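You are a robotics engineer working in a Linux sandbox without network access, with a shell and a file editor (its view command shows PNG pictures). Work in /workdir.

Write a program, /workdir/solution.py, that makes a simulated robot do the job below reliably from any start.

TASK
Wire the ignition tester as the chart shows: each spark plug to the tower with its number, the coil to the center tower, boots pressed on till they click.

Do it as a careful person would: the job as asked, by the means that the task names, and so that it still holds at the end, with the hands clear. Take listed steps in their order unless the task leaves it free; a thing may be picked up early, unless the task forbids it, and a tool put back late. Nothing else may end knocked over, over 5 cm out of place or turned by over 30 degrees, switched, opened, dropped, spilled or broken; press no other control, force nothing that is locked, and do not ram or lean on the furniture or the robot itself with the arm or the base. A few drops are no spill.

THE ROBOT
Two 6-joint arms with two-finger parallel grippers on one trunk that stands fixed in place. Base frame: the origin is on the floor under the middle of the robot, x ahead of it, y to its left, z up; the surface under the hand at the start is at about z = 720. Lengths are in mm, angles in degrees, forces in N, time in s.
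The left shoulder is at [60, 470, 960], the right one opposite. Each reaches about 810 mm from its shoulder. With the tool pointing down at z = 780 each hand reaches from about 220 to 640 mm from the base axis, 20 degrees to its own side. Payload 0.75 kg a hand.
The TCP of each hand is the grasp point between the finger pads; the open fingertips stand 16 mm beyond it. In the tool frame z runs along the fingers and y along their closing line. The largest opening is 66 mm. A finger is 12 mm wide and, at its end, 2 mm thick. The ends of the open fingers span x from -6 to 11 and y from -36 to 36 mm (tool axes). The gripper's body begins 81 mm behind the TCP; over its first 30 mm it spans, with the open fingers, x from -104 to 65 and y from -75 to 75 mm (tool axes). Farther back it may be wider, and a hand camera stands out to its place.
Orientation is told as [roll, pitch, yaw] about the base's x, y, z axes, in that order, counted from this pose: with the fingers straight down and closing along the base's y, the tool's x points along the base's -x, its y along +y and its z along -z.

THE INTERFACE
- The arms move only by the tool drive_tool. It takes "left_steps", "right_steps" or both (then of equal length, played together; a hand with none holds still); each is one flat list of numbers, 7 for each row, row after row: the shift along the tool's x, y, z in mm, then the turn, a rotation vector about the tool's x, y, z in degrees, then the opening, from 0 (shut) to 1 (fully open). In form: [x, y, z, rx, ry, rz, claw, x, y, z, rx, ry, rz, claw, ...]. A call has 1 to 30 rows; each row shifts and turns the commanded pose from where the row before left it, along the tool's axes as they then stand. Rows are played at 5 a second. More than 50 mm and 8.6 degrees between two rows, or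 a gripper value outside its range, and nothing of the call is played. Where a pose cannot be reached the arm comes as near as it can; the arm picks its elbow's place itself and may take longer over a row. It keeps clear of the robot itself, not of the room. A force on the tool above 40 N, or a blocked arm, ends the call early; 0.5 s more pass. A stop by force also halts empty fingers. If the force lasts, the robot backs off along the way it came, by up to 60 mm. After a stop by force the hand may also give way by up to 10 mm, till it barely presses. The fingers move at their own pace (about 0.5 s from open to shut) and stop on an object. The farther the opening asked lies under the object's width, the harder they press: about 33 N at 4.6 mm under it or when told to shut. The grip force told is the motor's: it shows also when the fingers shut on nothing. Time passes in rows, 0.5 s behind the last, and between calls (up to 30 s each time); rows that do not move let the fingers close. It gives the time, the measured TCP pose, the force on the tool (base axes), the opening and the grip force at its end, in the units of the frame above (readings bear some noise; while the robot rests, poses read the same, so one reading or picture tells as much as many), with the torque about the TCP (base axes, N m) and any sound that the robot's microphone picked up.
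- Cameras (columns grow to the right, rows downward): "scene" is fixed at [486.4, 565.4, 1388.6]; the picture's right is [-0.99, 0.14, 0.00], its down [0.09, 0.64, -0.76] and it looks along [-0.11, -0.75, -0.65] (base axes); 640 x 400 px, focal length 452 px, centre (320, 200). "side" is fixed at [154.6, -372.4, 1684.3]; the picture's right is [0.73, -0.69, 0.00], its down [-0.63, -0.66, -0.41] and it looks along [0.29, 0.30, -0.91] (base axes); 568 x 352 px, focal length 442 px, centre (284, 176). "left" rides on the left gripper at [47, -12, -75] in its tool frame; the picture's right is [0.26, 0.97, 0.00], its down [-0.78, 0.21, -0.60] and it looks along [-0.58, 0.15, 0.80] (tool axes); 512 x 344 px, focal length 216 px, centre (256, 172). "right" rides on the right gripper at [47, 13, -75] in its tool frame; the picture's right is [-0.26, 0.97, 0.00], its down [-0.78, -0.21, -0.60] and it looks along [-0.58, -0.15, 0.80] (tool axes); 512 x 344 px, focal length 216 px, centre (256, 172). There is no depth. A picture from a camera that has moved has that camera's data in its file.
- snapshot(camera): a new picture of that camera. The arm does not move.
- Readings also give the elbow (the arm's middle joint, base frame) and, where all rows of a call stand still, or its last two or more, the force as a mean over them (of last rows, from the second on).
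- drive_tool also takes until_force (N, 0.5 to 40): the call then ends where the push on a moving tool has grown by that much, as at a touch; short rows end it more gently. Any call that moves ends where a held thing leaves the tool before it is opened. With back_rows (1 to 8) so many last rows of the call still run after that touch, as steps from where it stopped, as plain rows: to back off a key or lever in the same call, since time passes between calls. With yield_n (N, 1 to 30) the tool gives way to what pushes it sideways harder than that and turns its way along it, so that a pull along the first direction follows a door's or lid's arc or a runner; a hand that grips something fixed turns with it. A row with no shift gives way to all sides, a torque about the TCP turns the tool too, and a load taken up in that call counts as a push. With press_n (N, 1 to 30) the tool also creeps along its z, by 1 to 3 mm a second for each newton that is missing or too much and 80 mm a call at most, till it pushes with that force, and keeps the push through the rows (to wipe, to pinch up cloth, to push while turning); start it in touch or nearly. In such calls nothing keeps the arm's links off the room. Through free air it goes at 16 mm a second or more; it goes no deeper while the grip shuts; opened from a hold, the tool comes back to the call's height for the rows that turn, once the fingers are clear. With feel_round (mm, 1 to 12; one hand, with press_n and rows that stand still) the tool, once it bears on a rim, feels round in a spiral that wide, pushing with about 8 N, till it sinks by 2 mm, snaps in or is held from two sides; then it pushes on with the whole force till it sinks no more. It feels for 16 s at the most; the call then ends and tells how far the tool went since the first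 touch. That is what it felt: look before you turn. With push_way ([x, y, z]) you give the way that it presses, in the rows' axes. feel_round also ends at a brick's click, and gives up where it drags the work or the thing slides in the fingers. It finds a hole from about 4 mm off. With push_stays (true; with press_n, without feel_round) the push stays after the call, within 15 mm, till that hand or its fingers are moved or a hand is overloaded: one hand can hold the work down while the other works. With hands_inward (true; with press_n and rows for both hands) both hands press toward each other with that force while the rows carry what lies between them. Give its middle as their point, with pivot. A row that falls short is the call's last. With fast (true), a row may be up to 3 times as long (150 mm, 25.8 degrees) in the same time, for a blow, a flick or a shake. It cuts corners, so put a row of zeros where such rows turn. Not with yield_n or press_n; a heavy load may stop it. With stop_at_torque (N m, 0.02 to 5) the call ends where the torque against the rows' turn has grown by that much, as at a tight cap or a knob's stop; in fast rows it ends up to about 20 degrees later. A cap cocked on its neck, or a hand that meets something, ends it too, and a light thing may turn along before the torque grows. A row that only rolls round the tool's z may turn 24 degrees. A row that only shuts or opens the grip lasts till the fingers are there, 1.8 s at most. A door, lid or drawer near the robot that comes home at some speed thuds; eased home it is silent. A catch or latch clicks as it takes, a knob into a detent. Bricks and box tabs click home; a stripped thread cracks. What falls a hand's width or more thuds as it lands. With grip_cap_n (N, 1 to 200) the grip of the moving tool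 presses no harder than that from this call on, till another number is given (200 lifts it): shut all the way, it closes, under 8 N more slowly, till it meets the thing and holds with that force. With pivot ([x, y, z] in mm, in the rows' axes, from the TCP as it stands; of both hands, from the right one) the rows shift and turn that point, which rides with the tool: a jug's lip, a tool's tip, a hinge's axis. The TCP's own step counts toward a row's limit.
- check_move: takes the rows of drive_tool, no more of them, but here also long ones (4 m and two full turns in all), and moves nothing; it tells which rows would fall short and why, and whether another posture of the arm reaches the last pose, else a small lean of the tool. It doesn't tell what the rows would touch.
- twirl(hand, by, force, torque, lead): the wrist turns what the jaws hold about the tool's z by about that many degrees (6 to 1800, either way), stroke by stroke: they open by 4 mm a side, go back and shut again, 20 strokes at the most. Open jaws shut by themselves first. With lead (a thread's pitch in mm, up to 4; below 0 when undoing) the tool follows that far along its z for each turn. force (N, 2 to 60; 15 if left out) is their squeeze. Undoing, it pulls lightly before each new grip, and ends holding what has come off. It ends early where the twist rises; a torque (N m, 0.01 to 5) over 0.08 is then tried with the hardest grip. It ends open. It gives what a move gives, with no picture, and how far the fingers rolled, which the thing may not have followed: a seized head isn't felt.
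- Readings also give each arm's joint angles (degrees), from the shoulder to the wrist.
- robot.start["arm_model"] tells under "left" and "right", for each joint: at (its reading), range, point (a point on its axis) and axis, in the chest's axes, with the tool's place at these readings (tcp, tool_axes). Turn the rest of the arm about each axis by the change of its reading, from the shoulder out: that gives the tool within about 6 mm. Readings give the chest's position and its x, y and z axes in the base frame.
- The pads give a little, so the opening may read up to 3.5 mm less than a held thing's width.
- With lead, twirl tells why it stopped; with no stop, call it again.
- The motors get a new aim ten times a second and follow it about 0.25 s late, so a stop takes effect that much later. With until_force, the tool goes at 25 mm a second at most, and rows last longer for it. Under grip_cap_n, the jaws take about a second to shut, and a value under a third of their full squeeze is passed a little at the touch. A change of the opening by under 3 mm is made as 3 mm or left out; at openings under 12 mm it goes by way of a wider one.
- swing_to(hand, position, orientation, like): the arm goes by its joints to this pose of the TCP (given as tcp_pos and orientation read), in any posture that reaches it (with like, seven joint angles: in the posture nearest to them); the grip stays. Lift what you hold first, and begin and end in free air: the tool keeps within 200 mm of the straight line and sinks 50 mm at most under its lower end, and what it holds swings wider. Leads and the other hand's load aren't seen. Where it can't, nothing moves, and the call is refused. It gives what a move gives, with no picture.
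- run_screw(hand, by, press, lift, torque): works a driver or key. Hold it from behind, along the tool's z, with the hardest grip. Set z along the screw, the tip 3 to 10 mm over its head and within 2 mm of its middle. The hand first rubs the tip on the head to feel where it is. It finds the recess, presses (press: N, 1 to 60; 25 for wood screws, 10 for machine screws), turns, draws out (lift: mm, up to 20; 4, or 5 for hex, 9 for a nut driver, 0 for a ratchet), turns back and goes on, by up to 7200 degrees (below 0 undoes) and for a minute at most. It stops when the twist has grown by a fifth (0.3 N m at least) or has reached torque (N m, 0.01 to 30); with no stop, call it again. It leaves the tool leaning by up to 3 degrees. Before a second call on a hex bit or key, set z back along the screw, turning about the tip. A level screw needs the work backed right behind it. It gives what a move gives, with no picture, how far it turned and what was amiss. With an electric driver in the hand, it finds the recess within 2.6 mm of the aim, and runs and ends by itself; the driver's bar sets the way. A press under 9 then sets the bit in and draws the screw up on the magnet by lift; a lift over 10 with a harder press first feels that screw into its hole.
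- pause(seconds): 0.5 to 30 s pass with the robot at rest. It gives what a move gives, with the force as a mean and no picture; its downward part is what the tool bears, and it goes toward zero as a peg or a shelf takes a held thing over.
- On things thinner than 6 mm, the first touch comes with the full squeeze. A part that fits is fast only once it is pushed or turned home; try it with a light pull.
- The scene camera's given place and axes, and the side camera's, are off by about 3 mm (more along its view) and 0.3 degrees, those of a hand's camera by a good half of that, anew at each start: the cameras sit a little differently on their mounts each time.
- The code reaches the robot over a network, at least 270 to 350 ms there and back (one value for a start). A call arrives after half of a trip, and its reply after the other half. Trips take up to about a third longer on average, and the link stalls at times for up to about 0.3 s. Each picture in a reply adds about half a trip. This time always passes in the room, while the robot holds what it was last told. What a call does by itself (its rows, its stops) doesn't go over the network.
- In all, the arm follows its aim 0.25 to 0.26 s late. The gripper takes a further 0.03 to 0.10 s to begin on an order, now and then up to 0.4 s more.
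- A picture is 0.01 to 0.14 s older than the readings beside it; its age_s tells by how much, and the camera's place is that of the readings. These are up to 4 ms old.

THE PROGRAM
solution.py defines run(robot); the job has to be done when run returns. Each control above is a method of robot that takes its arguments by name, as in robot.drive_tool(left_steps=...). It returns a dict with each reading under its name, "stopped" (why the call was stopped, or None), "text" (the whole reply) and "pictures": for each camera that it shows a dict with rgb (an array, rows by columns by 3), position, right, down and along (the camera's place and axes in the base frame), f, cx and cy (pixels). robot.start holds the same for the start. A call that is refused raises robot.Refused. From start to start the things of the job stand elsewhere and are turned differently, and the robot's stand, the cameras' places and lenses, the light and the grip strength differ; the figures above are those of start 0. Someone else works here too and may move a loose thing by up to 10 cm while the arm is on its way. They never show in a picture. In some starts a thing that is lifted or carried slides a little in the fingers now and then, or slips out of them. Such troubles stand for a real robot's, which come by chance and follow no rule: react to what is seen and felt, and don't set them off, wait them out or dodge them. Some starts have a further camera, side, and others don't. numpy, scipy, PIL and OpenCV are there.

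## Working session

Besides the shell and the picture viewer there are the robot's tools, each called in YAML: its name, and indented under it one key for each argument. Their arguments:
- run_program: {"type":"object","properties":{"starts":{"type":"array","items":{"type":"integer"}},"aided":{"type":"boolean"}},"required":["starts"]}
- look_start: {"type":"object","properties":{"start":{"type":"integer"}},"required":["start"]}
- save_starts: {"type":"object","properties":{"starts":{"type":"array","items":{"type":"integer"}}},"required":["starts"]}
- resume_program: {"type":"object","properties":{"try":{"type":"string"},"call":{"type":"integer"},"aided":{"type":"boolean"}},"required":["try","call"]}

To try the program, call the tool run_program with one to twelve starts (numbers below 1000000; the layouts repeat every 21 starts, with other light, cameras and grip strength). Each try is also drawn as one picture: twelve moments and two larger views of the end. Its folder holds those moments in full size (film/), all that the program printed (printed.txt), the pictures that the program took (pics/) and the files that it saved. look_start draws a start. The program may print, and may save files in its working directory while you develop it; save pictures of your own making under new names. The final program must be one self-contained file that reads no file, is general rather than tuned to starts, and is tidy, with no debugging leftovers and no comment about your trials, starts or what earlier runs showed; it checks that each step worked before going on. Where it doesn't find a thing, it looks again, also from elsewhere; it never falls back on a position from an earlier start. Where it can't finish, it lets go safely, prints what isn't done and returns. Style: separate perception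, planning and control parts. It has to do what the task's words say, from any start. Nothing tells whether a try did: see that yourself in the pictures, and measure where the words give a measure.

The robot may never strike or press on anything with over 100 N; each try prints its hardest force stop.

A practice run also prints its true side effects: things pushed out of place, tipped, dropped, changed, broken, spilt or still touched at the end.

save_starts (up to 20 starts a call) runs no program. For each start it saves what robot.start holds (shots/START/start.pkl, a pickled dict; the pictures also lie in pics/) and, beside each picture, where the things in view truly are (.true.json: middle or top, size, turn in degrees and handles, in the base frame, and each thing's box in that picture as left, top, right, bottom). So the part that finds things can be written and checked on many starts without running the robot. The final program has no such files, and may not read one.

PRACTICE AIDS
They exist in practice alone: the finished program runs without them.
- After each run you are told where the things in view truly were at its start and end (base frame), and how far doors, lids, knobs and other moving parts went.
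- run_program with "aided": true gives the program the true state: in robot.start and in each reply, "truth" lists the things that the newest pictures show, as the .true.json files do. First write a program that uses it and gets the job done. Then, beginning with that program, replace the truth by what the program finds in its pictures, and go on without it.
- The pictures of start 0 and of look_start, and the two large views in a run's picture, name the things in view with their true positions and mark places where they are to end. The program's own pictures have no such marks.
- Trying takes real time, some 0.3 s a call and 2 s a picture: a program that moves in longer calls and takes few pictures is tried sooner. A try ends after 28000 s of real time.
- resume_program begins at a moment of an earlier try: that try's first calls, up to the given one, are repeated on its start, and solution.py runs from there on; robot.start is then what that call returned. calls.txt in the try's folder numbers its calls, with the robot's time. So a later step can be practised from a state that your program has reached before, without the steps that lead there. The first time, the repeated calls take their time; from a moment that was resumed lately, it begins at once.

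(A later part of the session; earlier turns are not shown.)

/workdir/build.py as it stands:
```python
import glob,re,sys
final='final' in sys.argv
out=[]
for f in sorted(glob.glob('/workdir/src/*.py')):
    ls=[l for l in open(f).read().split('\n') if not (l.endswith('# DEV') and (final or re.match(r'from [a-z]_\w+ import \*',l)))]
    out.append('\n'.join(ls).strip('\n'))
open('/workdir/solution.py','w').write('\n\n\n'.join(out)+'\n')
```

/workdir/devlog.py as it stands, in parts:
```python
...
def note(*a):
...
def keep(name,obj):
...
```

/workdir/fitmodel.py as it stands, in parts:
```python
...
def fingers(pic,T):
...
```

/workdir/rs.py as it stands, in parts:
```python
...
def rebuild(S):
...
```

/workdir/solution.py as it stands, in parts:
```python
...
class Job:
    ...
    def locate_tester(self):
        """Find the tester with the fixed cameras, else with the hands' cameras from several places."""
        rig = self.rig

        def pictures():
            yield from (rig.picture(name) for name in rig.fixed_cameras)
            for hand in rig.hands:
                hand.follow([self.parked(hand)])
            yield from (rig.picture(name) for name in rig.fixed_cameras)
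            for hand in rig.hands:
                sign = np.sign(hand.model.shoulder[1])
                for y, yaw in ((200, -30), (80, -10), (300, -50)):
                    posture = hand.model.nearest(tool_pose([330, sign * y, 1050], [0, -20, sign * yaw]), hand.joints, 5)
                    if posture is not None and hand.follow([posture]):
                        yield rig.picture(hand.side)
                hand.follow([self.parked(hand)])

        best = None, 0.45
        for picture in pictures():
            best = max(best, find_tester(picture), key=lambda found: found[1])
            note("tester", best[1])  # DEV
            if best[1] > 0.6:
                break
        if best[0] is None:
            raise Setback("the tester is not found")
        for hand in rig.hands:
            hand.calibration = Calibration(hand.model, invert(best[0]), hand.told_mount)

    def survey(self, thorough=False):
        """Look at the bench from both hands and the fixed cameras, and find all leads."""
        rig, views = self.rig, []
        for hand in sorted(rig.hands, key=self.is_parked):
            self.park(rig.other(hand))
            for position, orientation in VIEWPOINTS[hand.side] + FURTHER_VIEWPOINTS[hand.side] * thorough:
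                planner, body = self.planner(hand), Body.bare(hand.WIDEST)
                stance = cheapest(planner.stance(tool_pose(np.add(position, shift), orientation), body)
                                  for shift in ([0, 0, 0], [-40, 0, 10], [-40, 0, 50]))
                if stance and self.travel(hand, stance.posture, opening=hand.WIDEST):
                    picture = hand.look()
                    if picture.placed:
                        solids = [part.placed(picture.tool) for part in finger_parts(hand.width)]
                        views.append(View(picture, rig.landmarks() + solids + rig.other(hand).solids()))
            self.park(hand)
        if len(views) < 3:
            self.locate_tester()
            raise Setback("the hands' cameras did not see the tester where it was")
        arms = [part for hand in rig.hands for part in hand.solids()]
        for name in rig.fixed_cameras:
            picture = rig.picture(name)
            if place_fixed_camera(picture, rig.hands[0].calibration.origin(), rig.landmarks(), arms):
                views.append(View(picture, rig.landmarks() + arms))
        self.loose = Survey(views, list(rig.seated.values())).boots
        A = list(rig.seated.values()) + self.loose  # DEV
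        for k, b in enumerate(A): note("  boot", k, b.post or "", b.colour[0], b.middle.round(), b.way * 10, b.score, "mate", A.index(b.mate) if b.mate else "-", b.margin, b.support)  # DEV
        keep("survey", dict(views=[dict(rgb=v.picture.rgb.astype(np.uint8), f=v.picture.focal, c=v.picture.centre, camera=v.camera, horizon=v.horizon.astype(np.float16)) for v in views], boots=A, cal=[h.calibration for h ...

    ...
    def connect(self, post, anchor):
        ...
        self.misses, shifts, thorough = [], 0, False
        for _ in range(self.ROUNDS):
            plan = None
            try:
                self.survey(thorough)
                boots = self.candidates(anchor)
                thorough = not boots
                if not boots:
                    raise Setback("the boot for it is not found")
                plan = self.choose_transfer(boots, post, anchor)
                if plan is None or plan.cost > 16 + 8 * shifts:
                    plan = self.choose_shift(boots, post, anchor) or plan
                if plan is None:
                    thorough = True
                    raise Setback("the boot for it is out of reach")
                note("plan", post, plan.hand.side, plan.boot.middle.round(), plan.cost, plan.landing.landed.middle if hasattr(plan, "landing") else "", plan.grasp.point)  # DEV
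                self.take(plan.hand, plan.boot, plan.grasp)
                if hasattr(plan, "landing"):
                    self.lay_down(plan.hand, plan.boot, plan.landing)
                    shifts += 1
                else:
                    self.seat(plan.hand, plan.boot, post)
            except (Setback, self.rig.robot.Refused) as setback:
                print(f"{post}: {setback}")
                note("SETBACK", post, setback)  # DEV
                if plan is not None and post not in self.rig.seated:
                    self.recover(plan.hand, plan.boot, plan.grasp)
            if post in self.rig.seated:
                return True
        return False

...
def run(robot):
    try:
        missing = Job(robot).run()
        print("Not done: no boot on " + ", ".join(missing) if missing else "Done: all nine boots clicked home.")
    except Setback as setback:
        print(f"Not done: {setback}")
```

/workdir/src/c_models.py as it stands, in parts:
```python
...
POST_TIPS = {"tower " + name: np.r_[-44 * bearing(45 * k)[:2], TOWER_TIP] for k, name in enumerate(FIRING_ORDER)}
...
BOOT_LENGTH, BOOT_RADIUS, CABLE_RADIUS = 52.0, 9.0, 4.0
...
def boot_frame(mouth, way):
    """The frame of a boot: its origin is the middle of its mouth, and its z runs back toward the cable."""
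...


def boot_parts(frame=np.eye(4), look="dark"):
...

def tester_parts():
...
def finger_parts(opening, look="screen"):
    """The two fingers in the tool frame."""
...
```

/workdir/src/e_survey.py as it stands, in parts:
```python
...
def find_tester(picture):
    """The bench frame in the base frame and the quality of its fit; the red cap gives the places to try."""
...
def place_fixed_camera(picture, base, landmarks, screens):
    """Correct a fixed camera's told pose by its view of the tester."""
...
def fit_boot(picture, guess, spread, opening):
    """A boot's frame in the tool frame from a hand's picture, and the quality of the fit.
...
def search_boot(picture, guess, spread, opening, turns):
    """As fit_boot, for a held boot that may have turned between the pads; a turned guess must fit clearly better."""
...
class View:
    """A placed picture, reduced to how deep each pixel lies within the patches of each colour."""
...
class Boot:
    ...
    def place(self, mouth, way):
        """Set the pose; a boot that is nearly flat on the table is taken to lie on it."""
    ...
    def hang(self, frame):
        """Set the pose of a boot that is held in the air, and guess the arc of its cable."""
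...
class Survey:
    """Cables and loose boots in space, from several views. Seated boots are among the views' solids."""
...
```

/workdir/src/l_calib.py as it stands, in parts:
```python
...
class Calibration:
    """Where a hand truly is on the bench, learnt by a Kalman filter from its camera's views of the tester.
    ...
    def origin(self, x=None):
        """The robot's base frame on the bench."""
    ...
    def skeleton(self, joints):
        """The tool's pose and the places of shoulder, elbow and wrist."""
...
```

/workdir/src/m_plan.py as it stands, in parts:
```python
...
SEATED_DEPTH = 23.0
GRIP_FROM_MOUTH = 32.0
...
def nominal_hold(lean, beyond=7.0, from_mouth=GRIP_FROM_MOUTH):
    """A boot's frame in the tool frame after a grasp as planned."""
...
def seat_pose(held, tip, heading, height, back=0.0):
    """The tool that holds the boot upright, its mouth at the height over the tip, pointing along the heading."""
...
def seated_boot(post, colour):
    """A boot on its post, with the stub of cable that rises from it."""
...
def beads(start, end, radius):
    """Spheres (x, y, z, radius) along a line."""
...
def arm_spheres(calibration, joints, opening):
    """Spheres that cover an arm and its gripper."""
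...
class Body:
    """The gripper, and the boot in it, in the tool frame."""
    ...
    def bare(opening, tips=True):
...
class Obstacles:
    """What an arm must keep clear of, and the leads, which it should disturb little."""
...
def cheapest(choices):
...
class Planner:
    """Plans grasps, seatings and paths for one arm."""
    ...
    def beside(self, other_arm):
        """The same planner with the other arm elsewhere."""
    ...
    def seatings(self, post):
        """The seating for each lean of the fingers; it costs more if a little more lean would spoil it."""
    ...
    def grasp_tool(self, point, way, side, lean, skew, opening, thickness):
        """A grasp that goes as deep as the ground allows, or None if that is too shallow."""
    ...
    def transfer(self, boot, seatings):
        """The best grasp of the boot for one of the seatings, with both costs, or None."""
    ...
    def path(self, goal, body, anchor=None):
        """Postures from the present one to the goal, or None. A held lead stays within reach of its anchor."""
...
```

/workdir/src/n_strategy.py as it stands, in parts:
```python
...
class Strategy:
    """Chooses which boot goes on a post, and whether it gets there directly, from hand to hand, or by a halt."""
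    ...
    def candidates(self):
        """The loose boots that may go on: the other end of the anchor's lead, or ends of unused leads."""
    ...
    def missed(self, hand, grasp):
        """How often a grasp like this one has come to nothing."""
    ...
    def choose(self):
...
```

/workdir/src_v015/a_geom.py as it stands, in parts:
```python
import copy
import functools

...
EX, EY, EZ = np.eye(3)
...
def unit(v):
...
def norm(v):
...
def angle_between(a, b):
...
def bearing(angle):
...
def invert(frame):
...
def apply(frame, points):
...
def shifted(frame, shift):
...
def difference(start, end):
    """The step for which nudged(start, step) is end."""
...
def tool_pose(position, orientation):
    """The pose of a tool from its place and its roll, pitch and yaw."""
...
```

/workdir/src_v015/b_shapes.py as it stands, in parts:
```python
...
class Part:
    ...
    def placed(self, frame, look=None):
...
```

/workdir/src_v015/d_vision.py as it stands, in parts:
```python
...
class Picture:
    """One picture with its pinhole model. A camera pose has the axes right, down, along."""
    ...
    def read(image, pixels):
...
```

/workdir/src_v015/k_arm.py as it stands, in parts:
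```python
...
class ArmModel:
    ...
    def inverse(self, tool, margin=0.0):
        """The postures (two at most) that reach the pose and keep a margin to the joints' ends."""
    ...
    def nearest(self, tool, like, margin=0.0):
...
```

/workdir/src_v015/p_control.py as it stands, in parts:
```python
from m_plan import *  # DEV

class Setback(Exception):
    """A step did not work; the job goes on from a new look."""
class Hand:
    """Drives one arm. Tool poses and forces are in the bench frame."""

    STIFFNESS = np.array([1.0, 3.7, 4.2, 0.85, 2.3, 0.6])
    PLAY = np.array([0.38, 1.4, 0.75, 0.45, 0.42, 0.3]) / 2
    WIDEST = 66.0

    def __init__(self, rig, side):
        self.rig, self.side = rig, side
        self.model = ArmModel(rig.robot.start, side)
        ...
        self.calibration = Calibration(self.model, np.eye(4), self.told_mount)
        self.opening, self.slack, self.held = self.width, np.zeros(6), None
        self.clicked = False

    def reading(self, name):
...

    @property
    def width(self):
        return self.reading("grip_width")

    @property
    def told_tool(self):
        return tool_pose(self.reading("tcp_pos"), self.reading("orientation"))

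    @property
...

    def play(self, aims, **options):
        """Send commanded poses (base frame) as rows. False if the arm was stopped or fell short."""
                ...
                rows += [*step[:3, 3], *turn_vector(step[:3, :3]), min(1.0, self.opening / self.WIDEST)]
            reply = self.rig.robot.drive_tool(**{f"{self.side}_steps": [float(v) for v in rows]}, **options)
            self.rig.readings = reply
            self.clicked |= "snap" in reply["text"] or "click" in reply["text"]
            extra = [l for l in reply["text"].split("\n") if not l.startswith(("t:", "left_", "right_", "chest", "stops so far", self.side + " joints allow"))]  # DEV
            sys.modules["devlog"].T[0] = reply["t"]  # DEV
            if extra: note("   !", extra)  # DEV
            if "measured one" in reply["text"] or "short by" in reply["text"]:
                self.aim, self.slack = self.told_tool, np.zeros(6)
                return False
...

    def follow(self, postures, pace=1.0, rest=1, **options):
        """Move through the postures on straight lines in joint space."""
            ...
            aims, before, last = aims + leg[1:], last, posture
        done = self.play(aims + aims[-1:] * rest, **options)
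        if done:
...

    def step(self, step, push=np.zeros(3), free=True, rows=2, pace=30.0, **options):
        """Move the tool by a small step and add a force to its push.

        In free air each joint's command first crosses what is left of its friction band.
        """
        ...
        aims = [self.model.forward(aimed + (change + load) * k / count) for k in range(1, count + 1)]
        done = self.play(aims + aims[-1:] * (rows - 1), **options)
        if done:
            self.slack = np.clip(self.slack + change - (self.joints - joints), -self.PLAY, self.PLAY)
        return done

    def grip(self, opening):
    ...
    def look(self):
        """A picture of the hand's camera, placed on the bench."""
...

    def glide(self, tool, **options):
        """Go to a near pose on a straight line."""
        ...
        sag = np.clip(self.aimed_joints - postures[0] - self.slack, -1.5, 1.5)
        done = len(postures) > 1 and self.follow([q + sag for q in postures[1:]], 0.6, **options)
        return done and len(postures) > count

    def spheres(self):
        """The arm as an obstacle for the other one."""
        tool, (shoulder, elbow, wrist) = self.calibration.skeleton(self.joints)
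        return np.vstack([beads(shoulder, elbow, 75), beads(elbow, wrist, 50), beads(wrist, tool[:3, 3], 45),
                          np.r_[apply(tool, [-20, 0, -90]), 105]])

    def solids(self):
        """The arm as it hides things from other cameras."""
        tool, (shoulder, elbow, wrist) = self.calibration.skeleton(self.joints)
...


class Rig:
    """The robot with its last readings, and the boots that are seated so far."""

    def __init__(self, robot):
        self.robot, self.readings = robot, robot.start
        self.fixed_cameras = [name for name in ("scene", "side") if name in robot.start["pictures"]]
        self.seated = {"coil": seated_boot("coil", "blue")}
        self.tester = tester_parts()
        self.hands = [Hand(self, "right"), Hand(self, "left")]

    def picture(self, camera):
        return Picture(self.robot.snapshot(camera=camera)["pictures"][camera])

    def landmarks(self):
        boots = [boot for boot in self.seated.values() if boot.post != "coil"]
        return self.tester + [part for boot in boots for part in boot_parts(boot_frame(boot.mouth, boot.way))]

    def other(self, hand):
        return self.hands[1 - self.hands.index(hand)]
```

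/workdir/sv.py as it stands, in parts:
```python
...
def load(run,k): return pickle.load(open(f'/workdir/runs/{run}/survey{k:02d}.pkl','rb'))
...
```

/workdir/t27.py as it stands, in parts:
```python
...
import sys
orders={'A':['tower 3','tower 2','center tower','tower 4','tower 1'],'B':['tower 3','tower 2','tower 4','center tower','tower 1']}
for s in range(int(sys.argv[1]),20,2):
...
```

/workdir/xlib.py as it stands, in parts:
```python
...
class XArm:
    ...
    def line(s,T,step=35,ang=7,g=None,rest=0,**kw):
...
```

```bash
cd /workdir && export OMP_NUM_THREADS=1 OPENBLAS_NUM_THREADS=1 && python - <<'E'
s=open('src/p_control.py').read()
s=s.replace('from m_plan import *  # DEV','from n_strategy import *  # DEV')
s=s.replace('''        self.opening, self.slack, self.held = self.width, np.zeros(6), None
        self.clicked = False
''','''        self.opening, self.slack = self.width, np.zeros(6)
        self.boot = self.grasp = self.held = None
        self.fell_short = False
        parking = tool_pose([300, 0.8 * self.model.shoulder[1], 1060], [0, 0, 0])
        self.parking = min(self.model.inverse(parking), key=lambda q: abs(q[3]))
''')
s=s.replace('''    """Drives one arm. Tool poses and forces are in the bench frame."""
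''','''    """Drives one arm. Tool poses and forces are in the bench frame.

    While the hand holds a lead it knows the boot, the grasp, and (held) the boot's frame in the tool frame.
    """
''')
s=s.replace('''    @property
    def aimed_joints(self):''','''    @property
    def is_parked(self):
        return np.abs(self.joints - self.parking)[:3].max() < 5

    @property
    def aimed_joints(self):''')
s=s.replace('''            self.clicked |= "snap" in reply["text"] or "click" in reply["text"]
''','''            self.rig.listen(reply)
''')
s=s.replace('''            if "measured one" in reply["text"] or "short by" in reply["text"]:
''','''            self.fell_short = "short by" in reply["text"] and "measured one" not in reply["text"]
            if self.fell_short or "measured one" in reply["text"]:
''')
s=s.replace('''    def step(self, step, push=np.zeros(3), free=True, rows=2, pace=30.0, **options):
        """Move the tool by a small step and add a force to its push.
''','''    def step(self, step, push=np.zeros(3), free=True, rows=2, pace=30.0, and_back=False):
        """Move the tool by a small step and add a force to its push, for good or only for a moment.
''')
s=s.replace('''        done = self.play(aims + aims[-1:] * (rows - 1), **options)
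        if done:
''','''        done = self.play(aims + aims[-1:] * (rows - 1) + [self.aim] * 2 * and_back)
        if done:
''')
s=s.replace("def play(self, aims, **options):","def play(self, aims):").replace("[float(v) for v in rows]}, **options)","[float(v) for v in rows]})")
s=s.replace("def follow(self, postures, pace=1.0, rest=1, **options):","def follow(self, postures, pace=1.0):").replace("done = self.play(aims + aims[-1:] * rest, **options)","done = self.play(aims + aims[-1:])")
s=s.replace("def glide(self, tool, **options):","def glide(self, tool):").replace("for q in postures[1:]], 0.6, **options)","for q in postures[1:]], 0.6)")
a=s.index("    def spheres(self):");b=s.index("    def solids(self):")
s=s[:a]+'''    def spheres(self):
        """The arm, and the boot that it holds, as an obstacle for the other one."""
        spheres = [arm_spheres(self.calibration, self.joints, self.width)]
        if self.held is not None:
            spheres.append(beads(*apply(self.tool @ self.held, [6 * EZ, BOOT_LENGTH * EZ]), BOOT_RADIUS))
        return np.vstack(spheres)

'''+s[b:]
a=s.index("class Rig:")
s=s[:a]+'''class Rig:
    """The robot with its last readings and what it knows of the boots; moves the arms by planned paths."""

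    def __init__(self, robot):
        self.robot, self.readings, self.clicks = robot, robot.start, 0
        self.fixed_cameras = [name for name in ("scene", "side") if name in robot.start["pictures"]]
        self.seated, self.loose = {"coil": seated_boot("coil", "blue")}, []
        self.tester = tester_parts()
        self.hands = [Hand(self, "right"), Hand(self, "left")]

    def listen(self, reply):
        heard = [line for line in reply["text"].split("\\n") if line.startswith("heard")]
        self.clicks += sum("snap" in line or "click" in line for line in heard)

    def picture(self, camera):
        reply = self.robot.snapshot(camera=camera)
        self.listen(reply)
        if "heard" in reply["text"]: note("   ! snapshot", reply["text"])  # DEV
        return Picture(reply["pictures"][camera])

    def landmarks(self):
        boots = [boot for boot in self.seated.values() if boot.post != "coil"]
        return self.tester + [part for boot in boots for part in boot_parts(boot_frame(boot.mouth, boot.way))]

    def other(self, hand):
        return self.hands[1 - self.hands.index(hand)]

    def planner(self, hand, carried=None, wanted=None):
        boots = list(self.seated.values()) + self.loose
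        obstacles = Obstacles(hand.calibration.origin(), boots, self.other(hand).spheres(), carried, wanted)
        return Planner(hand.calibration, obstacles, hand.joints)

    def travel(self, hand, posture, opening=None, wanted=None):
        """Go to the posture. False if there is no path or the arm met something."""
        body, boot = Body(max(hand.width, opening or 0), hand.held), hand.boot
        anchor = boot.mate.tail if boot and boot.mate and boot.mate.post else None
        for _ in range(3):
            postures = self.planner(hand, boot, wanted).path(posture, body, anchor)
            if postures is None:
                continue
            hand.opening = hand.opening if opening is None else opening
            if not hand.follow(postures, 0.7 if boot else 1.0) and not hand.fell_short:
                return False
            if np.abs(hand.joints - posture).max() < (2.5 if hand.fell_short else 25):
                return True
        return False

    def park(self, hand):
        """Take the hand out of the way; where it is hemmed in, first draw it back along its fingers."""
        for escape in ([0, 0, 0], [0, 0, 40], [-50, 0, 0], [-30, 0, 60]):
            if hand.is_parked:
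                break
            if any(escape):
                hand.glide(shifted(hand.tool, escape - 25 * hand.tool[:3, 2]))
            self.travel(hand, hand.parking, opening=hand.WIDEST if escape[0] == 0 else None)
'''
open('src/p_control.py','w').write(s)
E
cat > src/q_press.py <<'E'
from p_control import *  # DEV


def measure_hold(hand):
    """Find how the held boot sits in the fingers now. False if it is not seen there."""
    thickness = hand.grasp.thickness
    if not thickness - 4 < hand.width < thickness + 2.5:
        raise Setback("the lead is not in the fingers")
    if thickness > 2 * CABLE_RADIUS:
        spread, turns = [4, 1, 3, 6, 1.5], [EY * tilt for tilt in (14, -14, 28, -28)]
    else:
        spread, turns = [7, 4, 5, 7, 6], [[swing, tilt, 0] for tilt in range(-30, 31, 10) for swing in (-12, 0, 12)]
    picture = hand.look()
    frame, quality = search_boot(picture, hand.held, np.array(spread), hand.width, turns)
    if quality < 0.55:
        frame, quality = fit_boot(picture, hand.held, 2.5 * np.array(spread), hand.width)
    note("hold", frame[:3, 3], angle_between(-frame[:3, 2], EZ), quality)  # DEV
    if quality >= 0.55:
        hand.held = frame
    return quality >= 0.55


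class Press:
    """Presses the held boot onto a post until it clicks, starting about 30 mm over the tip."""

    ENTERED, HARDEST = 10.0, 34.0

    def __init__(self, hand, post, heading):
        self.hand, self.tip, self.heading = hand, POST_TIPS[post], heading
        self.radial = unit((self.tip - hand.calibration.skeleton(hand.joints)[1][0]) * [1, 1, 0])
        self.across = np.cross(EZ, self.radial)
        self.drag, self.load = np.zeros(3), np.zeros(3)
        self.clicks_before, self.entered = hand.rig.clicks, False

    @property
    def clicked(self):
        return self.hand.rig.clicks > self.clicks_before

    @property
    def mouth(self):
        """Where the mouth is, from the tip."""
        return apply(self.hand.tool, self.hand.held[:3, 3]) - self.tip

    @property
    def astray(self):
        return norm(self.mouth[:2]) > 6.5

    def error(self, height, aside=0.0):
        return difference(self.hand.tool, seat_pose(self.hand.held, self.tip + aside, self.heading, height))

    def run(self):
        """Afterwards the boot has clicked, or at least sits deep on the post."""
        for attempt, ahead in enumerate((0, 0, 2.5, -2.5)):
            aside = ahead * bearing(self.heading)
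            self.line_up(aside)
            self.entered = self.enter(17.0 + 2 * attempt, aside)
            if self.entered:
                break
            self.draw_off()
        else:
            raise Setback("the boot does not go onto the post")
        self.drive_home()
        for _ in range(2):
            if not self.clicked and self.grip_anew():
                self.drive_home()

    def move_to(self, height, aside=0.0):
        step, sideways = self.error(height, aside), (self.mouth - aside) @ self.across
        if abs(sideways) < 0.8:
            step[:3] += self.across * sideways
        done = self.hand.step(step)
        note("  al", self.mouth, self.error(self.mouth[2])[3:], self.hand.force)  # DEV
        if not done:
            raise Setback("the arm was stopped over the post")

    def line_up(self, aside):
        """Come down to just over the tip, measuring boot and post in one picture on the way."""
        self.move_to(22)
        self.move_to(13)
        self.drag = self.hand.force * [1, 1, 0]
        measure_hold(self.hand)
        for height in (9, 5.5, 2.5, 1.5, 1.5):
            self.move_to(height, aside)
            mouth = self.mouth - aside
            if mouth[2] < 4 and abs(mouth @ self.radial) < 0.9 and abs(mouth @ self.across) < 1.4:
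                break

    def bear(self, advance, extra, sway=0.0):
        """A step in touch: sink, push harder, and give way to what presses from the side.

        The joints' friction shows as a side force; deep on the post less of it is allowed for.
        """
        allowed = np.clip(0.3 * self.drag, -3, 3) if self.entered else np.clip(0.6 * self.drag, -8, 8)
        push = 0.55 * (self.hand.force * [1, 1, 0] - allowed) - EZ * extra + sway
        tilt = self.error(self.mouth[2])[3:]
        upright = 0.6 * tilt * (not self.entered or norm(tilt[:2]) > 1.5)
        done = self.hand.step(np.r_[-EZ * advance, upright], push, free=False, rows=3)
        self.load = self.load + push if done else np.zeros(3)
        note("  pr", self.mouth, tilt, self.hand.force, self.load)  # DEV
        return done

    def enter(self, limit, aside):
        """Ease the mouth over the tip. False if it catches on the tip or slides past the post."""
        self.hand.step(self.error(-7, aside) * [0.7, 0.7, 1, 0.7, 0.7, 0.7], pace=3)
        gain, stalls, self.load = 3.0, 0, np.zeros(3)
        for _ in range(14):
            height, force = self.mouth[2], self.hand.force[2]
            if self.clicked or height < -self.ENTERED:
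                return self.clicked or not self.astray
            stalls += force > limit - 3 and gain < 0.8
            extra = min(0.0 if gain > 1.5 else 3.0, limit - force)
            sway = self.radial * 5.0 * (-1) ** stalls * (stalls > 0)
            if stalls > 2 or self.hand.width < 12 or not self.bear(min(3.0, 1.1 * max(gain, 0.3)), extra, sway):
                break
            gain = height - self.mouth[2]
        return False

    def drive_home(self):
        """Push harder step by step; at the limit rock the boot and give it short shoves."""
        hand, gain, stalls = self.hand, 2.0, 0
        for _ in range(30):
            height, force = self.mouth[2], hand.force[2]
            stalls += force > self.HARDEST - 3 and gain < 0.8
            if self.clicked or stalls > 7 or height < -SEATED_DEPTH - 5 or hand.width < 12:
                break
            if stalls in (3, 5, 7):
                stalls += 1
                if not hand.step(np.zeros(6), -EZ * (4 + 2 * stalls), free=False, and_back=True):
                    self.load = np.zeros(3)
                note("  shove", self.mouth, hand.force)  # DEV
            else:
                sway = (self.radial + 0.5 * self.across) * 4.0 * (-1) ** stalls * (force > self.HARDEST - 3)
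                extra = min(0.0 if gain > 1.5 else 3.5, self.HARDEST - force)
                stalls += not self.bear(min(2.5, 1.1 * max(gain, 0.2)), extra, sway)
            gain = height - self.mouth[2]
        if self.clicked and hand.force[2] < 26 and self.mouth[2] > 0.7 - SEATED_DEPTH:
            self.bear(1.5, 1.0)
        self.unload()

    def unload(self):
        self.hand.step(np.zeros(6), -self.load, free=False)
        self.load = np.zeros(3)

    def grip_anew(self):
        """Take the boot, which stands on the post, a little higher up. False if that does not work."""
        hand, depth = self.hand, 17.0
        if hand.width > 14 and measure_hold(hand):
            self.entered = not self.astray
            depth = -self.mouth[2]
        if not self.entered:
            raise Setback("the boot is beside the post")
        lean = np.clip(angle_between(hand.held[:3, 2], -EZ), 45, 70)
        hand.grip(30)
        hand.held = nominal_hold(lean, 6.0, 36.0)
        for _ in range(3):
            hand.step(self.error(-depth))
        hand.grip(0)
        if hand.width < 12:
            self.entered = False
            raise Setback("the boot did not stay on the post")
        return hand.width > 14 and measure_hold(hand)

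    def draw_off(self):
        """Take a boot that has not gone on off the post again."""
        self.unload()
        self.drag = -self.drag
        for _ in range(14):
            if self.mouth[2] > 0 or self.hand.force[2] < -28 or not self.bear(-4.0, -1.5):
                break
        if self.mouth[2] < -3:
            raise Setback("the boot is stuck on the post")
        self.hand.step(np.r_[EZ * (30 - self.mouth[2]), 0, 0, 0], -self.load)
        measure_hold(self.hand)
E
cat > src/r_handle.py <<'E'
from q_press import *  # DEV


class Handling:
    """Carries out what a strategy has chosen."""

    def __init__(self, rig, strategy):
        self.rig, self.strategy = rig, strategy

    def carry_out(self, plan):
        hand = plan.hand
        self.take(hand, plan.boot, plan.grasp)
        if not hand.glide(shifted(hand.tool, EZ * 45)) and not hand.fell_short and abs(hand.force[2]) > 15:
            raise Setback("the lead does not come up")
        if hand.width < plan.grasp.thickness - 4:
            raise Setback("the lead slipped out of the fingers")
        if plan.kind == "halt":
            self.lay_down(hand, plan.landing)
            self.strategy.detours += 1
        else:
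            self.seat(self.hand_over(hand) if plan.kind == "both hands" else hand)

    def take(self, hand, boot, grasp, sure=False):
        """Close the fingers on a boot or its cable. Unless its place is sure, a boot must be seen there."""
        sure = sure or self.strategy.missed(hand, grasp) > 0
        self.strategy.misses.append((hand, grasp.point))
        hand.grip(grasp.opening)
        if not self.rig.travel(hand, grasp.posture, wanted=boot):
            raise Setback("the way to the boot is blocked")
        if grasp.thickness > 2 * CABLE_RADIUS:
            grasp = self.look_closer(hand, boot, grasp, sure)
        for back in (18, 7, 0, 0):
            step = difference(hand.tool, shifted(grasp.tool, -grasp.side * back))
            if (back or norm(step[:3]) > 1.2) and not hand.step(step):
                raise Setback("the fingers met something")
            note("  down", difference(hand.tool, grasp.tool), hand.force)  # DEV
        hand.grip(0)
        note("width", hand.width)  # DEV
        if not grasp.thickness - 4 < hand.width < grasp.thickness + 1.5:
            raise Setback(f"the fingers closed to {hand.width:.0f} mm")
        hand.boot, hand.grasp = boot, grasp
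        if grasp.sign > 0 and grasp.from_mouth < 2 * BOOT_LENGTH:
            hand.held = nominal_hold(grasp.lean, grasp.beyond, grasp.from_mouth)

    def look_closer(self, hand, boot, grasp, sure):
        """The grasp, corrected by a picture from near."""
        picture = hand.look()
        spread = np.array([4, 4, 2, 2, 6] if boot.lying else [4, 4, 4, 6, 6])
        frame, quality = fit_boot(picture, invert(hand.tool) @ boot_frame(boot.mouth, boot.way), spread, hand.width)
        frame = hand.tool @ frame
        note("closer", quality, frame[:3, 3] - boot.mouth, angle_between(-frame[:3, 2], boot.way))  # DEV
        if quality < (0.5 if sure else 0.42) or angle_between(-frame[:3, 2], boot.way) > 25:
            if sure:
                return grasp
            raise Setback("the boot is not where it was")
        boot.place(frame[:3, 3], -frame[:3, 2])
        better = self.rig.planner(hand, wanted=boot).grasp_tool(
            boot.mouth - GRIP_FROM_MOUTH * boot.way, grasp.sign * boot.way, grasp.side, grasp.lean, grasp.skew,
            grasp.opening, grasp.thickness)
        if better is None:
            raise Setback("the boot lies too deep for the fingers")
        better.sign = grasp.sign
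        return better

    def hand_over(self, giver):
        """Hold the boot out by its cable, and return the hand that has taken it."""
        rig, boot, taker = self.rig, giver.boot, self.rig.other(giver)
        seen = measure_hold(giver)
        for _ in range(3):
            meeting = self.strategy.meeting(giver, giver.held, boot)
            if meeting is None or not rig.travel(giver, meeting.posture):
                break
            seen |= measure_hold(giver)
            boot.hang(giver.tool @ giver.held)
            planner = rig.planner(taker, wanted=boot).beside(arm_spheres(giver.calibration, giver.joints, giver.width))
            found = planner.transfer(boot, self.strategy.seatings[taker])
            note("meeting", meeting.cost, boot.middle, boot.way * 10, found and found.cost)  # DEV
            if seen and found and found.cost < meeting.cost + 5:
                self.take(taker, boot, found.grasp, sure=True)
                self.let_go(giver, [-50 * giver.tool[:3, 2]])
                rig.park(giver)
                return taker
        raise Setback("the boot cannot be passed to the other hand")

    def seat(self, hand):
        """Carry the held boot to the post, press it on and let go."""
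        rig, post, boot = self.rig, self.strategy.post, hand.boot
        for attempt in range(3):
            before = hand.held
            seating = rig.planner(hand, carried=boot).seating(hand.held, post)
            if seating is None or not rig.travel(hand, seating.posture):
                raise Setback(f"the way to {post} is blocked")
            note("seating", seating.heading, seating.cost, hand.joints)  # DEV
            if not measure_hold(hand):
                if attempt:
                    raise Setback("the boot is not seen in the fingers")
            elif norm(before[:3, 3] - hand.held[:3, 3]) < 7 and angle_between(before[:3, 2], hand.held[:3, 2]) < 6:
                break
        press = Press(hand, post, seating.heading)
        try:
            press.run()
        finally:
            if press.clicked or press.entered:
                rig.record(boot, post, press.clicked)
                self.let_go(hand, [-45 * hand.tool[:3, 2], -60 * bearing(seating.heading)])

    def let_go(self, hand, away):
        """Open the fingers and draw them off."""
        hand.boot = hand.grasp = hand.held = None
        if not hand.grip(max(hand.width + 11, 22)) or hand.width < 20:
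            hand.grip(hand.opening)
        for shift in away:
            if not hand.glide(shifted(hand.tool, shift)):
                break

    def lay_down(self, hand, landing):
        above = hand.calibration.posture(shifted(landing.tool, EZ * 40), landing.posture)
        if not self.rig.travel(hand, landing.posture if above is None else above):
            raise Setback("the way to a free place is blocked")
        hand.glide(landing.tool)
        self.let_go(hand, [-30 * hand.tool[:3, 2] + 30 * EZ])

    def recover(self):
        """Empty the hands. A lead goes back to where it was taken, or to another free place."""
        for hand in sorted(self.rig.hands, key=lambda hand: hand.boot is not None):
            if hand.boot is not None and hand.width > 4 and hand.tool[2, 3] > 45 and not self.is_on_post(hand):
                planner, others = self.rig.planner(hand, hand.boot), [b for b in self.rig.loose if b is not hand.boot]
                back = planner.stance(shifted(hand.grasp.tool, 8 * EZ), Body.bare(hand.grasp.opening), 1.0)
                landings = [back] * bool(back and hand.grasp.point[2] < 50 and hand.grasp.point[0] < -85)
                for landing in (landings + planner.landings(hand.grasp, hand.boot, others))[:3]:
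                    with contextlib.suppress(Setback):
                        self.lay_down(hand, landing)
                        break
            if hand.opening < hand.WIDEST and not hand.is_parked:
                self.let_go(hand, [-30 * hand.tool[:3, 2] + 15 * EZ])
            self.rig.park(hand)

    @staticmethod
    def is_on_post(hand):
        return hand.held is not None and any(
            norm(apply(hand.tool, hand.held[:3, 3]) - tip + EZ * 14) < 13 for tip in POST_TIPS.values())
E
cat > src/t_task.py <<'E'
from r_handle import *  # DEV

STEPS = [("plug 3", None), ("tower 3", "plug 3"), ("plug 2", None), ("tower 2", "plug 2"), ("center tower", "coil"),
         ("plug 4", None), ("tower 4", "plug 4"), ("plug 1", None), ("tower 1", "plug 1")]
VIEWPOINTS = {
    "right": [([-150, -50, 300], [0, 0, 20]), ([-150, -250, 300], [0, 0, 0]), ([-110, -330, 330], [0, -10, 90])],
    "left": [([-190, 120, 300], [0, 0, -20]), ([-230, 280, 300], [0, -25, -30]), ([-110, 260, 310], [0, -10, -90])]}
FURTHER_VIEWPOINTS = {
    "right": [([-230, -60, 270], [0, -30, 20]), ([-230, -280, 270], [0, -30, 0]), ([-200, -150, 230], [0, 0, 80])],
    "left": [([-150, 230, 280], [0, 0, 0]), ([-230, 90, 260], [0, -25, -10]), ([-200, 230, 230], [0, 0, -80])]}


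class Job:
    """Wires the tester one boot at a time, the far towers first: look, choose, take, press on, let go."""

    ROUNDS = 8

    def __init__(self, robot):
        self.rig = Rig(robot)

    def locate_tester(self):
        """Find the tester with the fixed cameras, else with the hands' cameras from several places."""
        rig = self.rig

        def pictures():
            yield from (rig.picture(name) for name in rig.fixed_cameras)
            for hand in rig.hands:
                hand.follow([hand.parking])
            yield from (rig.picture(name) for name in rig.fixed_cameras)
            for hand in rig.hands:
                sign = np.sign(hand.model.shoulder[1])
                for y, yaw in ((200, -30), (80, -10), (300, -50)):
                    posture = hand.model.nearest(tool_pose([330, sign * y, 1050], [0, -20, sign * yaw]), hand.joints, 5)
                    if posture is not None and hand.follow([posture]):
                        yield rig.picture(hand.side)
                hand.follow([hand.parking])

        best = None, 0.45
        for picture in pictures():
            best = max(best, find_tester(picture), key=lambda found: found[1])
            note("tester", best[1])  # DEV
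            if best[1] > 0.6:
                break
        if best[0] is None:
            raise Setback("the tester is not found")
        for hand in rig.hands:
            hand.calibration = Calibration(hand.model, invert(best[0]), hand.told_mount)

    def survey(self, thorough=False):
        """Look at the bench from both hands and the fixed cameras, and find all leads."""
        rig, views = self.rig, []
        for hand in sorted(rig.hands, key=lambda hand: hand.is_parked):
            rig.park(rig.other(hand))
            for position, orientation in VIEWPOINTS[hand.side] + FURTHER_VIEWPOINTS[hand.side] * thorough:
                planner, body = rig.planner(hand), Body.bare(hand.WIDEST)
                stance = cheapest(planner.stance(tool_pose(np.add(position, shift), orientation), body)
                                  for shift in ([0, 0, 0], [-40, 0, 10], [-40, 0, 50]))
                if stance and rig.travel(hand, stance.posture, opening=hand.WIDEST):
                    picture = hand.look()
                    if picture.placed:
                        solids = [part.placed(picture.tool) for part in finger_parts(hand.width)]
                        views.append(View(picture, rig.landmarks() + solids + rig.other(hand).solids()))
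            rig.park(hand)
        if len(views) < 3:
            self.locate_tester()
            raise Setback("the hands' cameras did not see the tester where it was")
        arms = [part for hand in rig.hands for part in hand.solids()]
        for name in rig.fixed_cameras:
            picture = rig.picture(name)
            if place_fixed_camera(picture, rig.hands[0].calibration.origin(), rig.landmarks(), arms):
                views.append(View(picture, rig.landmarks() + arms))
        rig.loose = Survey(views, list(rig.seated.values())).boots
        A = list(rig.seated.values()) + rig.loose  # DEV
        for k, b in enumerate(A): note("  boot", k, b.post or "", b.colour[0], b.middle.round(), b.way * 10, b.score, "mate", A.index(b.mate) if b.mate else "-", b.margin, b.support)  # DEV
        keep("survey", dict(views=[dict(rgb=v.picture.rgb.astype(np.uint8), f=v.picture.focal, c=v.picture.centre, camera=v.camera, horizon=v.horizon.astype(np.float16)) for v in views], boots=A, cal=[h.calibration for h in rig.hands], joints=[h.joints for h in rig.hands]))  # DEV

    def connect(self, post, anchor):
        """Seat one boot on the post; anchor is the post that holds the other end of its lead, if any."""
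        strategy, thorough = Strategy(self.rig, post, anchor), False
        handling = Handling(self.rig, strategy)
        for _ in range(self.ROUNDS):
            try:
                self.survey(thorough)
                thorough = True
                if not strategy.candidates():
                    raise Setback("the boot for it is not found")
                plan = strategy.choose()
                if plan is None:
                    raise Setback("the boot for it is out of reach")
                note("plan", post, plan.hand.side, plan.boot.middle.round(), plan.kind, plan.cost, plan.landing.landed.middle if hasattr(plan, "landing") else "", plan.grasp.point)  # DEV
                thorough = False
                handling.carry_out(plan)
            except (Setback, self.rig.robot.Refused) as setback:
                print(f"{post}: {setback}")
                note("SETBACK", post, setback)  # DEV
                handling.recover()
            if post in self.rig.seated:
                break

    def run(self):
        """Returns what is not done."""
        rig = self.rig
        self.locate_tester()
        for post, anchor in STEPS * 2:
            if post not in rig.seated and (anchor is None or anchor in rig.seated):
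                self.connect(post, anchor)
        for hand in rig.hands:
            rig.park(hand)
        return ([f"no boot on {post}" for post, _ in STEPS if post not in rig.seated]
                + [f"no click from {post}" for post in rig.unheard])


def run(robot):
    try:
        faults = Job(robot).run()
    except Setback as setback:
        faults = [str(setback)]
    print("Not done: " + ", ".join(faults) if faults else "Done: all nine boots clicked home.")
E
python - <<'E'
s=open('/workdir/src/p_control.py').read()
s=s.replace('''self.seated, self.loose = {"coil": seated_boot("coil", "blue")}, []''','''self.seated, self.loose, self.unheard = {"coil": seated_boot("coil", "blue")}, [], []''')
s=s.replace('''    def other(self, hand):''','''    def record(self, boot, post, clicked):
        """Note that the boot now sits on the post; where its lead runs is not known till the next survey."""
        self.seated[post] = seated_boot(post, boot.colour)
        self.unheard += [post] * (not clicked)
        self.loose = [other for other in self.loose if other not in (boot, boot.mate)]
        if boot.mate and boot.mate.post:
            self.seated[boot.mate.post] = seated_boot(boot.mate.post, boot.colour)

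    def other(self, hand):''')
open('/workdir/src/p_control.py','w').write(s)
s=open('/workdir/src/a_geom.py').read()
s=s.replace("import copy\n","import contextlib\nimport copy\n")
open('/workdir/src/a_geom.py','w').write(s)
E
python build.py; cat > offl.py <<'E'
# offl.py run k post anchor : strategy on a saved survey
import os;os.environ['V']='1'
import sys,time
from rs import *
class FH:
    WIDEST=66.;width=66.;held=None
    def __init__(s,side,c,q): s.side,s.calibration,s.joints,s.told_mount=side,c,q,c.told_mount
    tool=property(lambda s:s.calibration.tool(s.joints))
    spheres=Hand.spheres
def rig_of(run,k,drop=()):
    S=load(run,k);V,seated=rebuild(S);sv=Survey(V,seated)
    r=object.__new__(Rig);r.seated={b.post:b for b in seated if b.post not in drop};r.loose=sv.boots
    r.hands=[FH(n,c,q) for n,c,q in zip(('right','left'),S['cal'],S['joints'])];return r
if __name__=='__main__':
    for a in sys.argv[1:]:
        run,k,post,anchor=a.split(':');print('==',a)
        r=rig_of(run,int(k),['tower 1','plug 1','tower 4','plug 4'] if anchor=='coil' else [])
        st=Strategy(r,post,anchor or None);t=time.time();p=st.choose();print(p and (p.kind,p.hand.side,round(p.cost,1)),'%.1fs'%(time.time()-t))
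E
python offl.py "015_start15:10:center tower:coil" "015_start2:19:center tower:coil" "015_start0:11:center tower:coil" "015_start13:15:tower 4:plug 4" "015_start1:8:tower 1:plug 1" "015_start0:1:plug 3:" 2>&1 | cut -c1-150
```

```text
== 015_start15:10:center tower:coil
  seatings [1.3 2.3 4.7 9. ] []
None 2.5s
== 015_start2:19:center tower:coil
  seatings [1.3 2.4 4.7 9. ] [7.5 6.  6.5 9.8]
  option direct left [-114.  250.    9.] 14.27 grasp 3.75 66 32.0 1 32.0 rel 0.73
  option both hands left [-114.  250.    9.] 11.27 grasp 8.86 85 84.0 1 22.0 rel 0.73
('both hands', 'left', np.float64(11.3)) 6.8s
== 015_start0:11:center tower:coil
  seatings [1.6 2.7 5.  9.2] [1.5 2.8 5.2 9.3]
  option direct left [-113.  245.    9.] 9.78 grasp 4.3 60 32.0 1 32.0 rel 0.33
('direct', 'left', np.float64(9.8)) 1.0s
== 015_start13:15:tower 4:plug 4
  seatings [2.9 3.6 4.7 6.1] [ 8.4  7.8  7.6 10. ]
  option halt right [-63.  31.  15.] 70.69 grasp 57.44 85 220.0 1 22.0 rel 2.57
('halt', 'right', np.float64(70.7)) 11.6s
== 015_start1:8:tower 1:plug 1
  seatings [1.1 1.1 1.  1. ] [1.1 1.1 1.1 1.1]
  option halt right [  88. -160.   22.] 28.12 grasp 16.99 60 220.0 1 22.0 rel 3.44
('halt', 'right', np.float64(28.1)) 9.7s
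== 015_start0:1:plug 3:
  seatings [1.2 1.2 1.2 1. ] []
  option direct right [-182. -307.   13.] 0.02 grasp 0.23 66 32.0 1 32.0 rel -1.23
  option direct right [ -63. -277.    9.] 5.49 grasp 2.64 54 32.0 1 32.0 rel 1.65
  option direct right [-111. -346.    9.] 5.72 grasp 0.67 66 32.0 1 32.0 rel 4.03
  option direct right [-127. -208.   13.] 12.08 grasp 6.71 54 32.0 1 40.0 rel 4.17
  option direct right [-127.  102.    9.] 13.57 grasp 1.95 66 32.0 1 32.0 rel 10.6
('direct', 'right', np.float64(0.0)) 2.2s
```

```bash
cd /workdir && wc -l src/*.py && cat offl.py
```

```text
    88 src/a_geom.py
    49 src/b_shapes.py
    74 src/c_models.py
   208 src/d_vision.py
   338 src/e_survey.py
    75 src/k_arm.py
    70 src/l_calib.py
   375 src/m_plan.py
   107 src/n_strategy.py
   234 src/p_control.py
   173 src/q_press.py
   141 src/r_handle.py
   118 src/t_task.py
  2050 total
# offl.py run k post anchor : strategy on a saved survey
import os;os.environ['V']='1'
import sys,time
from rs import *
class FH:
    WIDEST=66.;width=66.;held=None
    def __init__(s,side,c,q): s.side,s.calibration,s.joints,s.told_mount=side,c,q,c.told_mount
    tool=property(lambda s:s.calibration.tool(s.joints))
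    spheres=Hand.spheres
def rig_of(run,k,drop=()):
    S=load(run,k);V,seated=rebuild(S);sv=Survey(V,seated)
    r=object.__new__(Rig);r.seated={b.post:b for b in seated if b.post not in drop};r.loose=sv.boots
    r.hands=[FH(n,c,q) for n,c,q in zip(('right','left'),S['cal'],S['joints'])];return r
if __name__=='__main__':
    for a in sys.argv[1:]:
        run,k,post,anchor=a.split(':');print('==',a)
        r=rig_of(run,int(k),['tower 1','plug 1','tower 4','plug 4'] if anchor=='coil' else [])
        st=Strategy(r,post,anchor or None);t=time.time();p=st.choose();print(p and (p.kind,p.hand.side,round(p.cost,1)),'%.1fs'%(time.time()-t))
```

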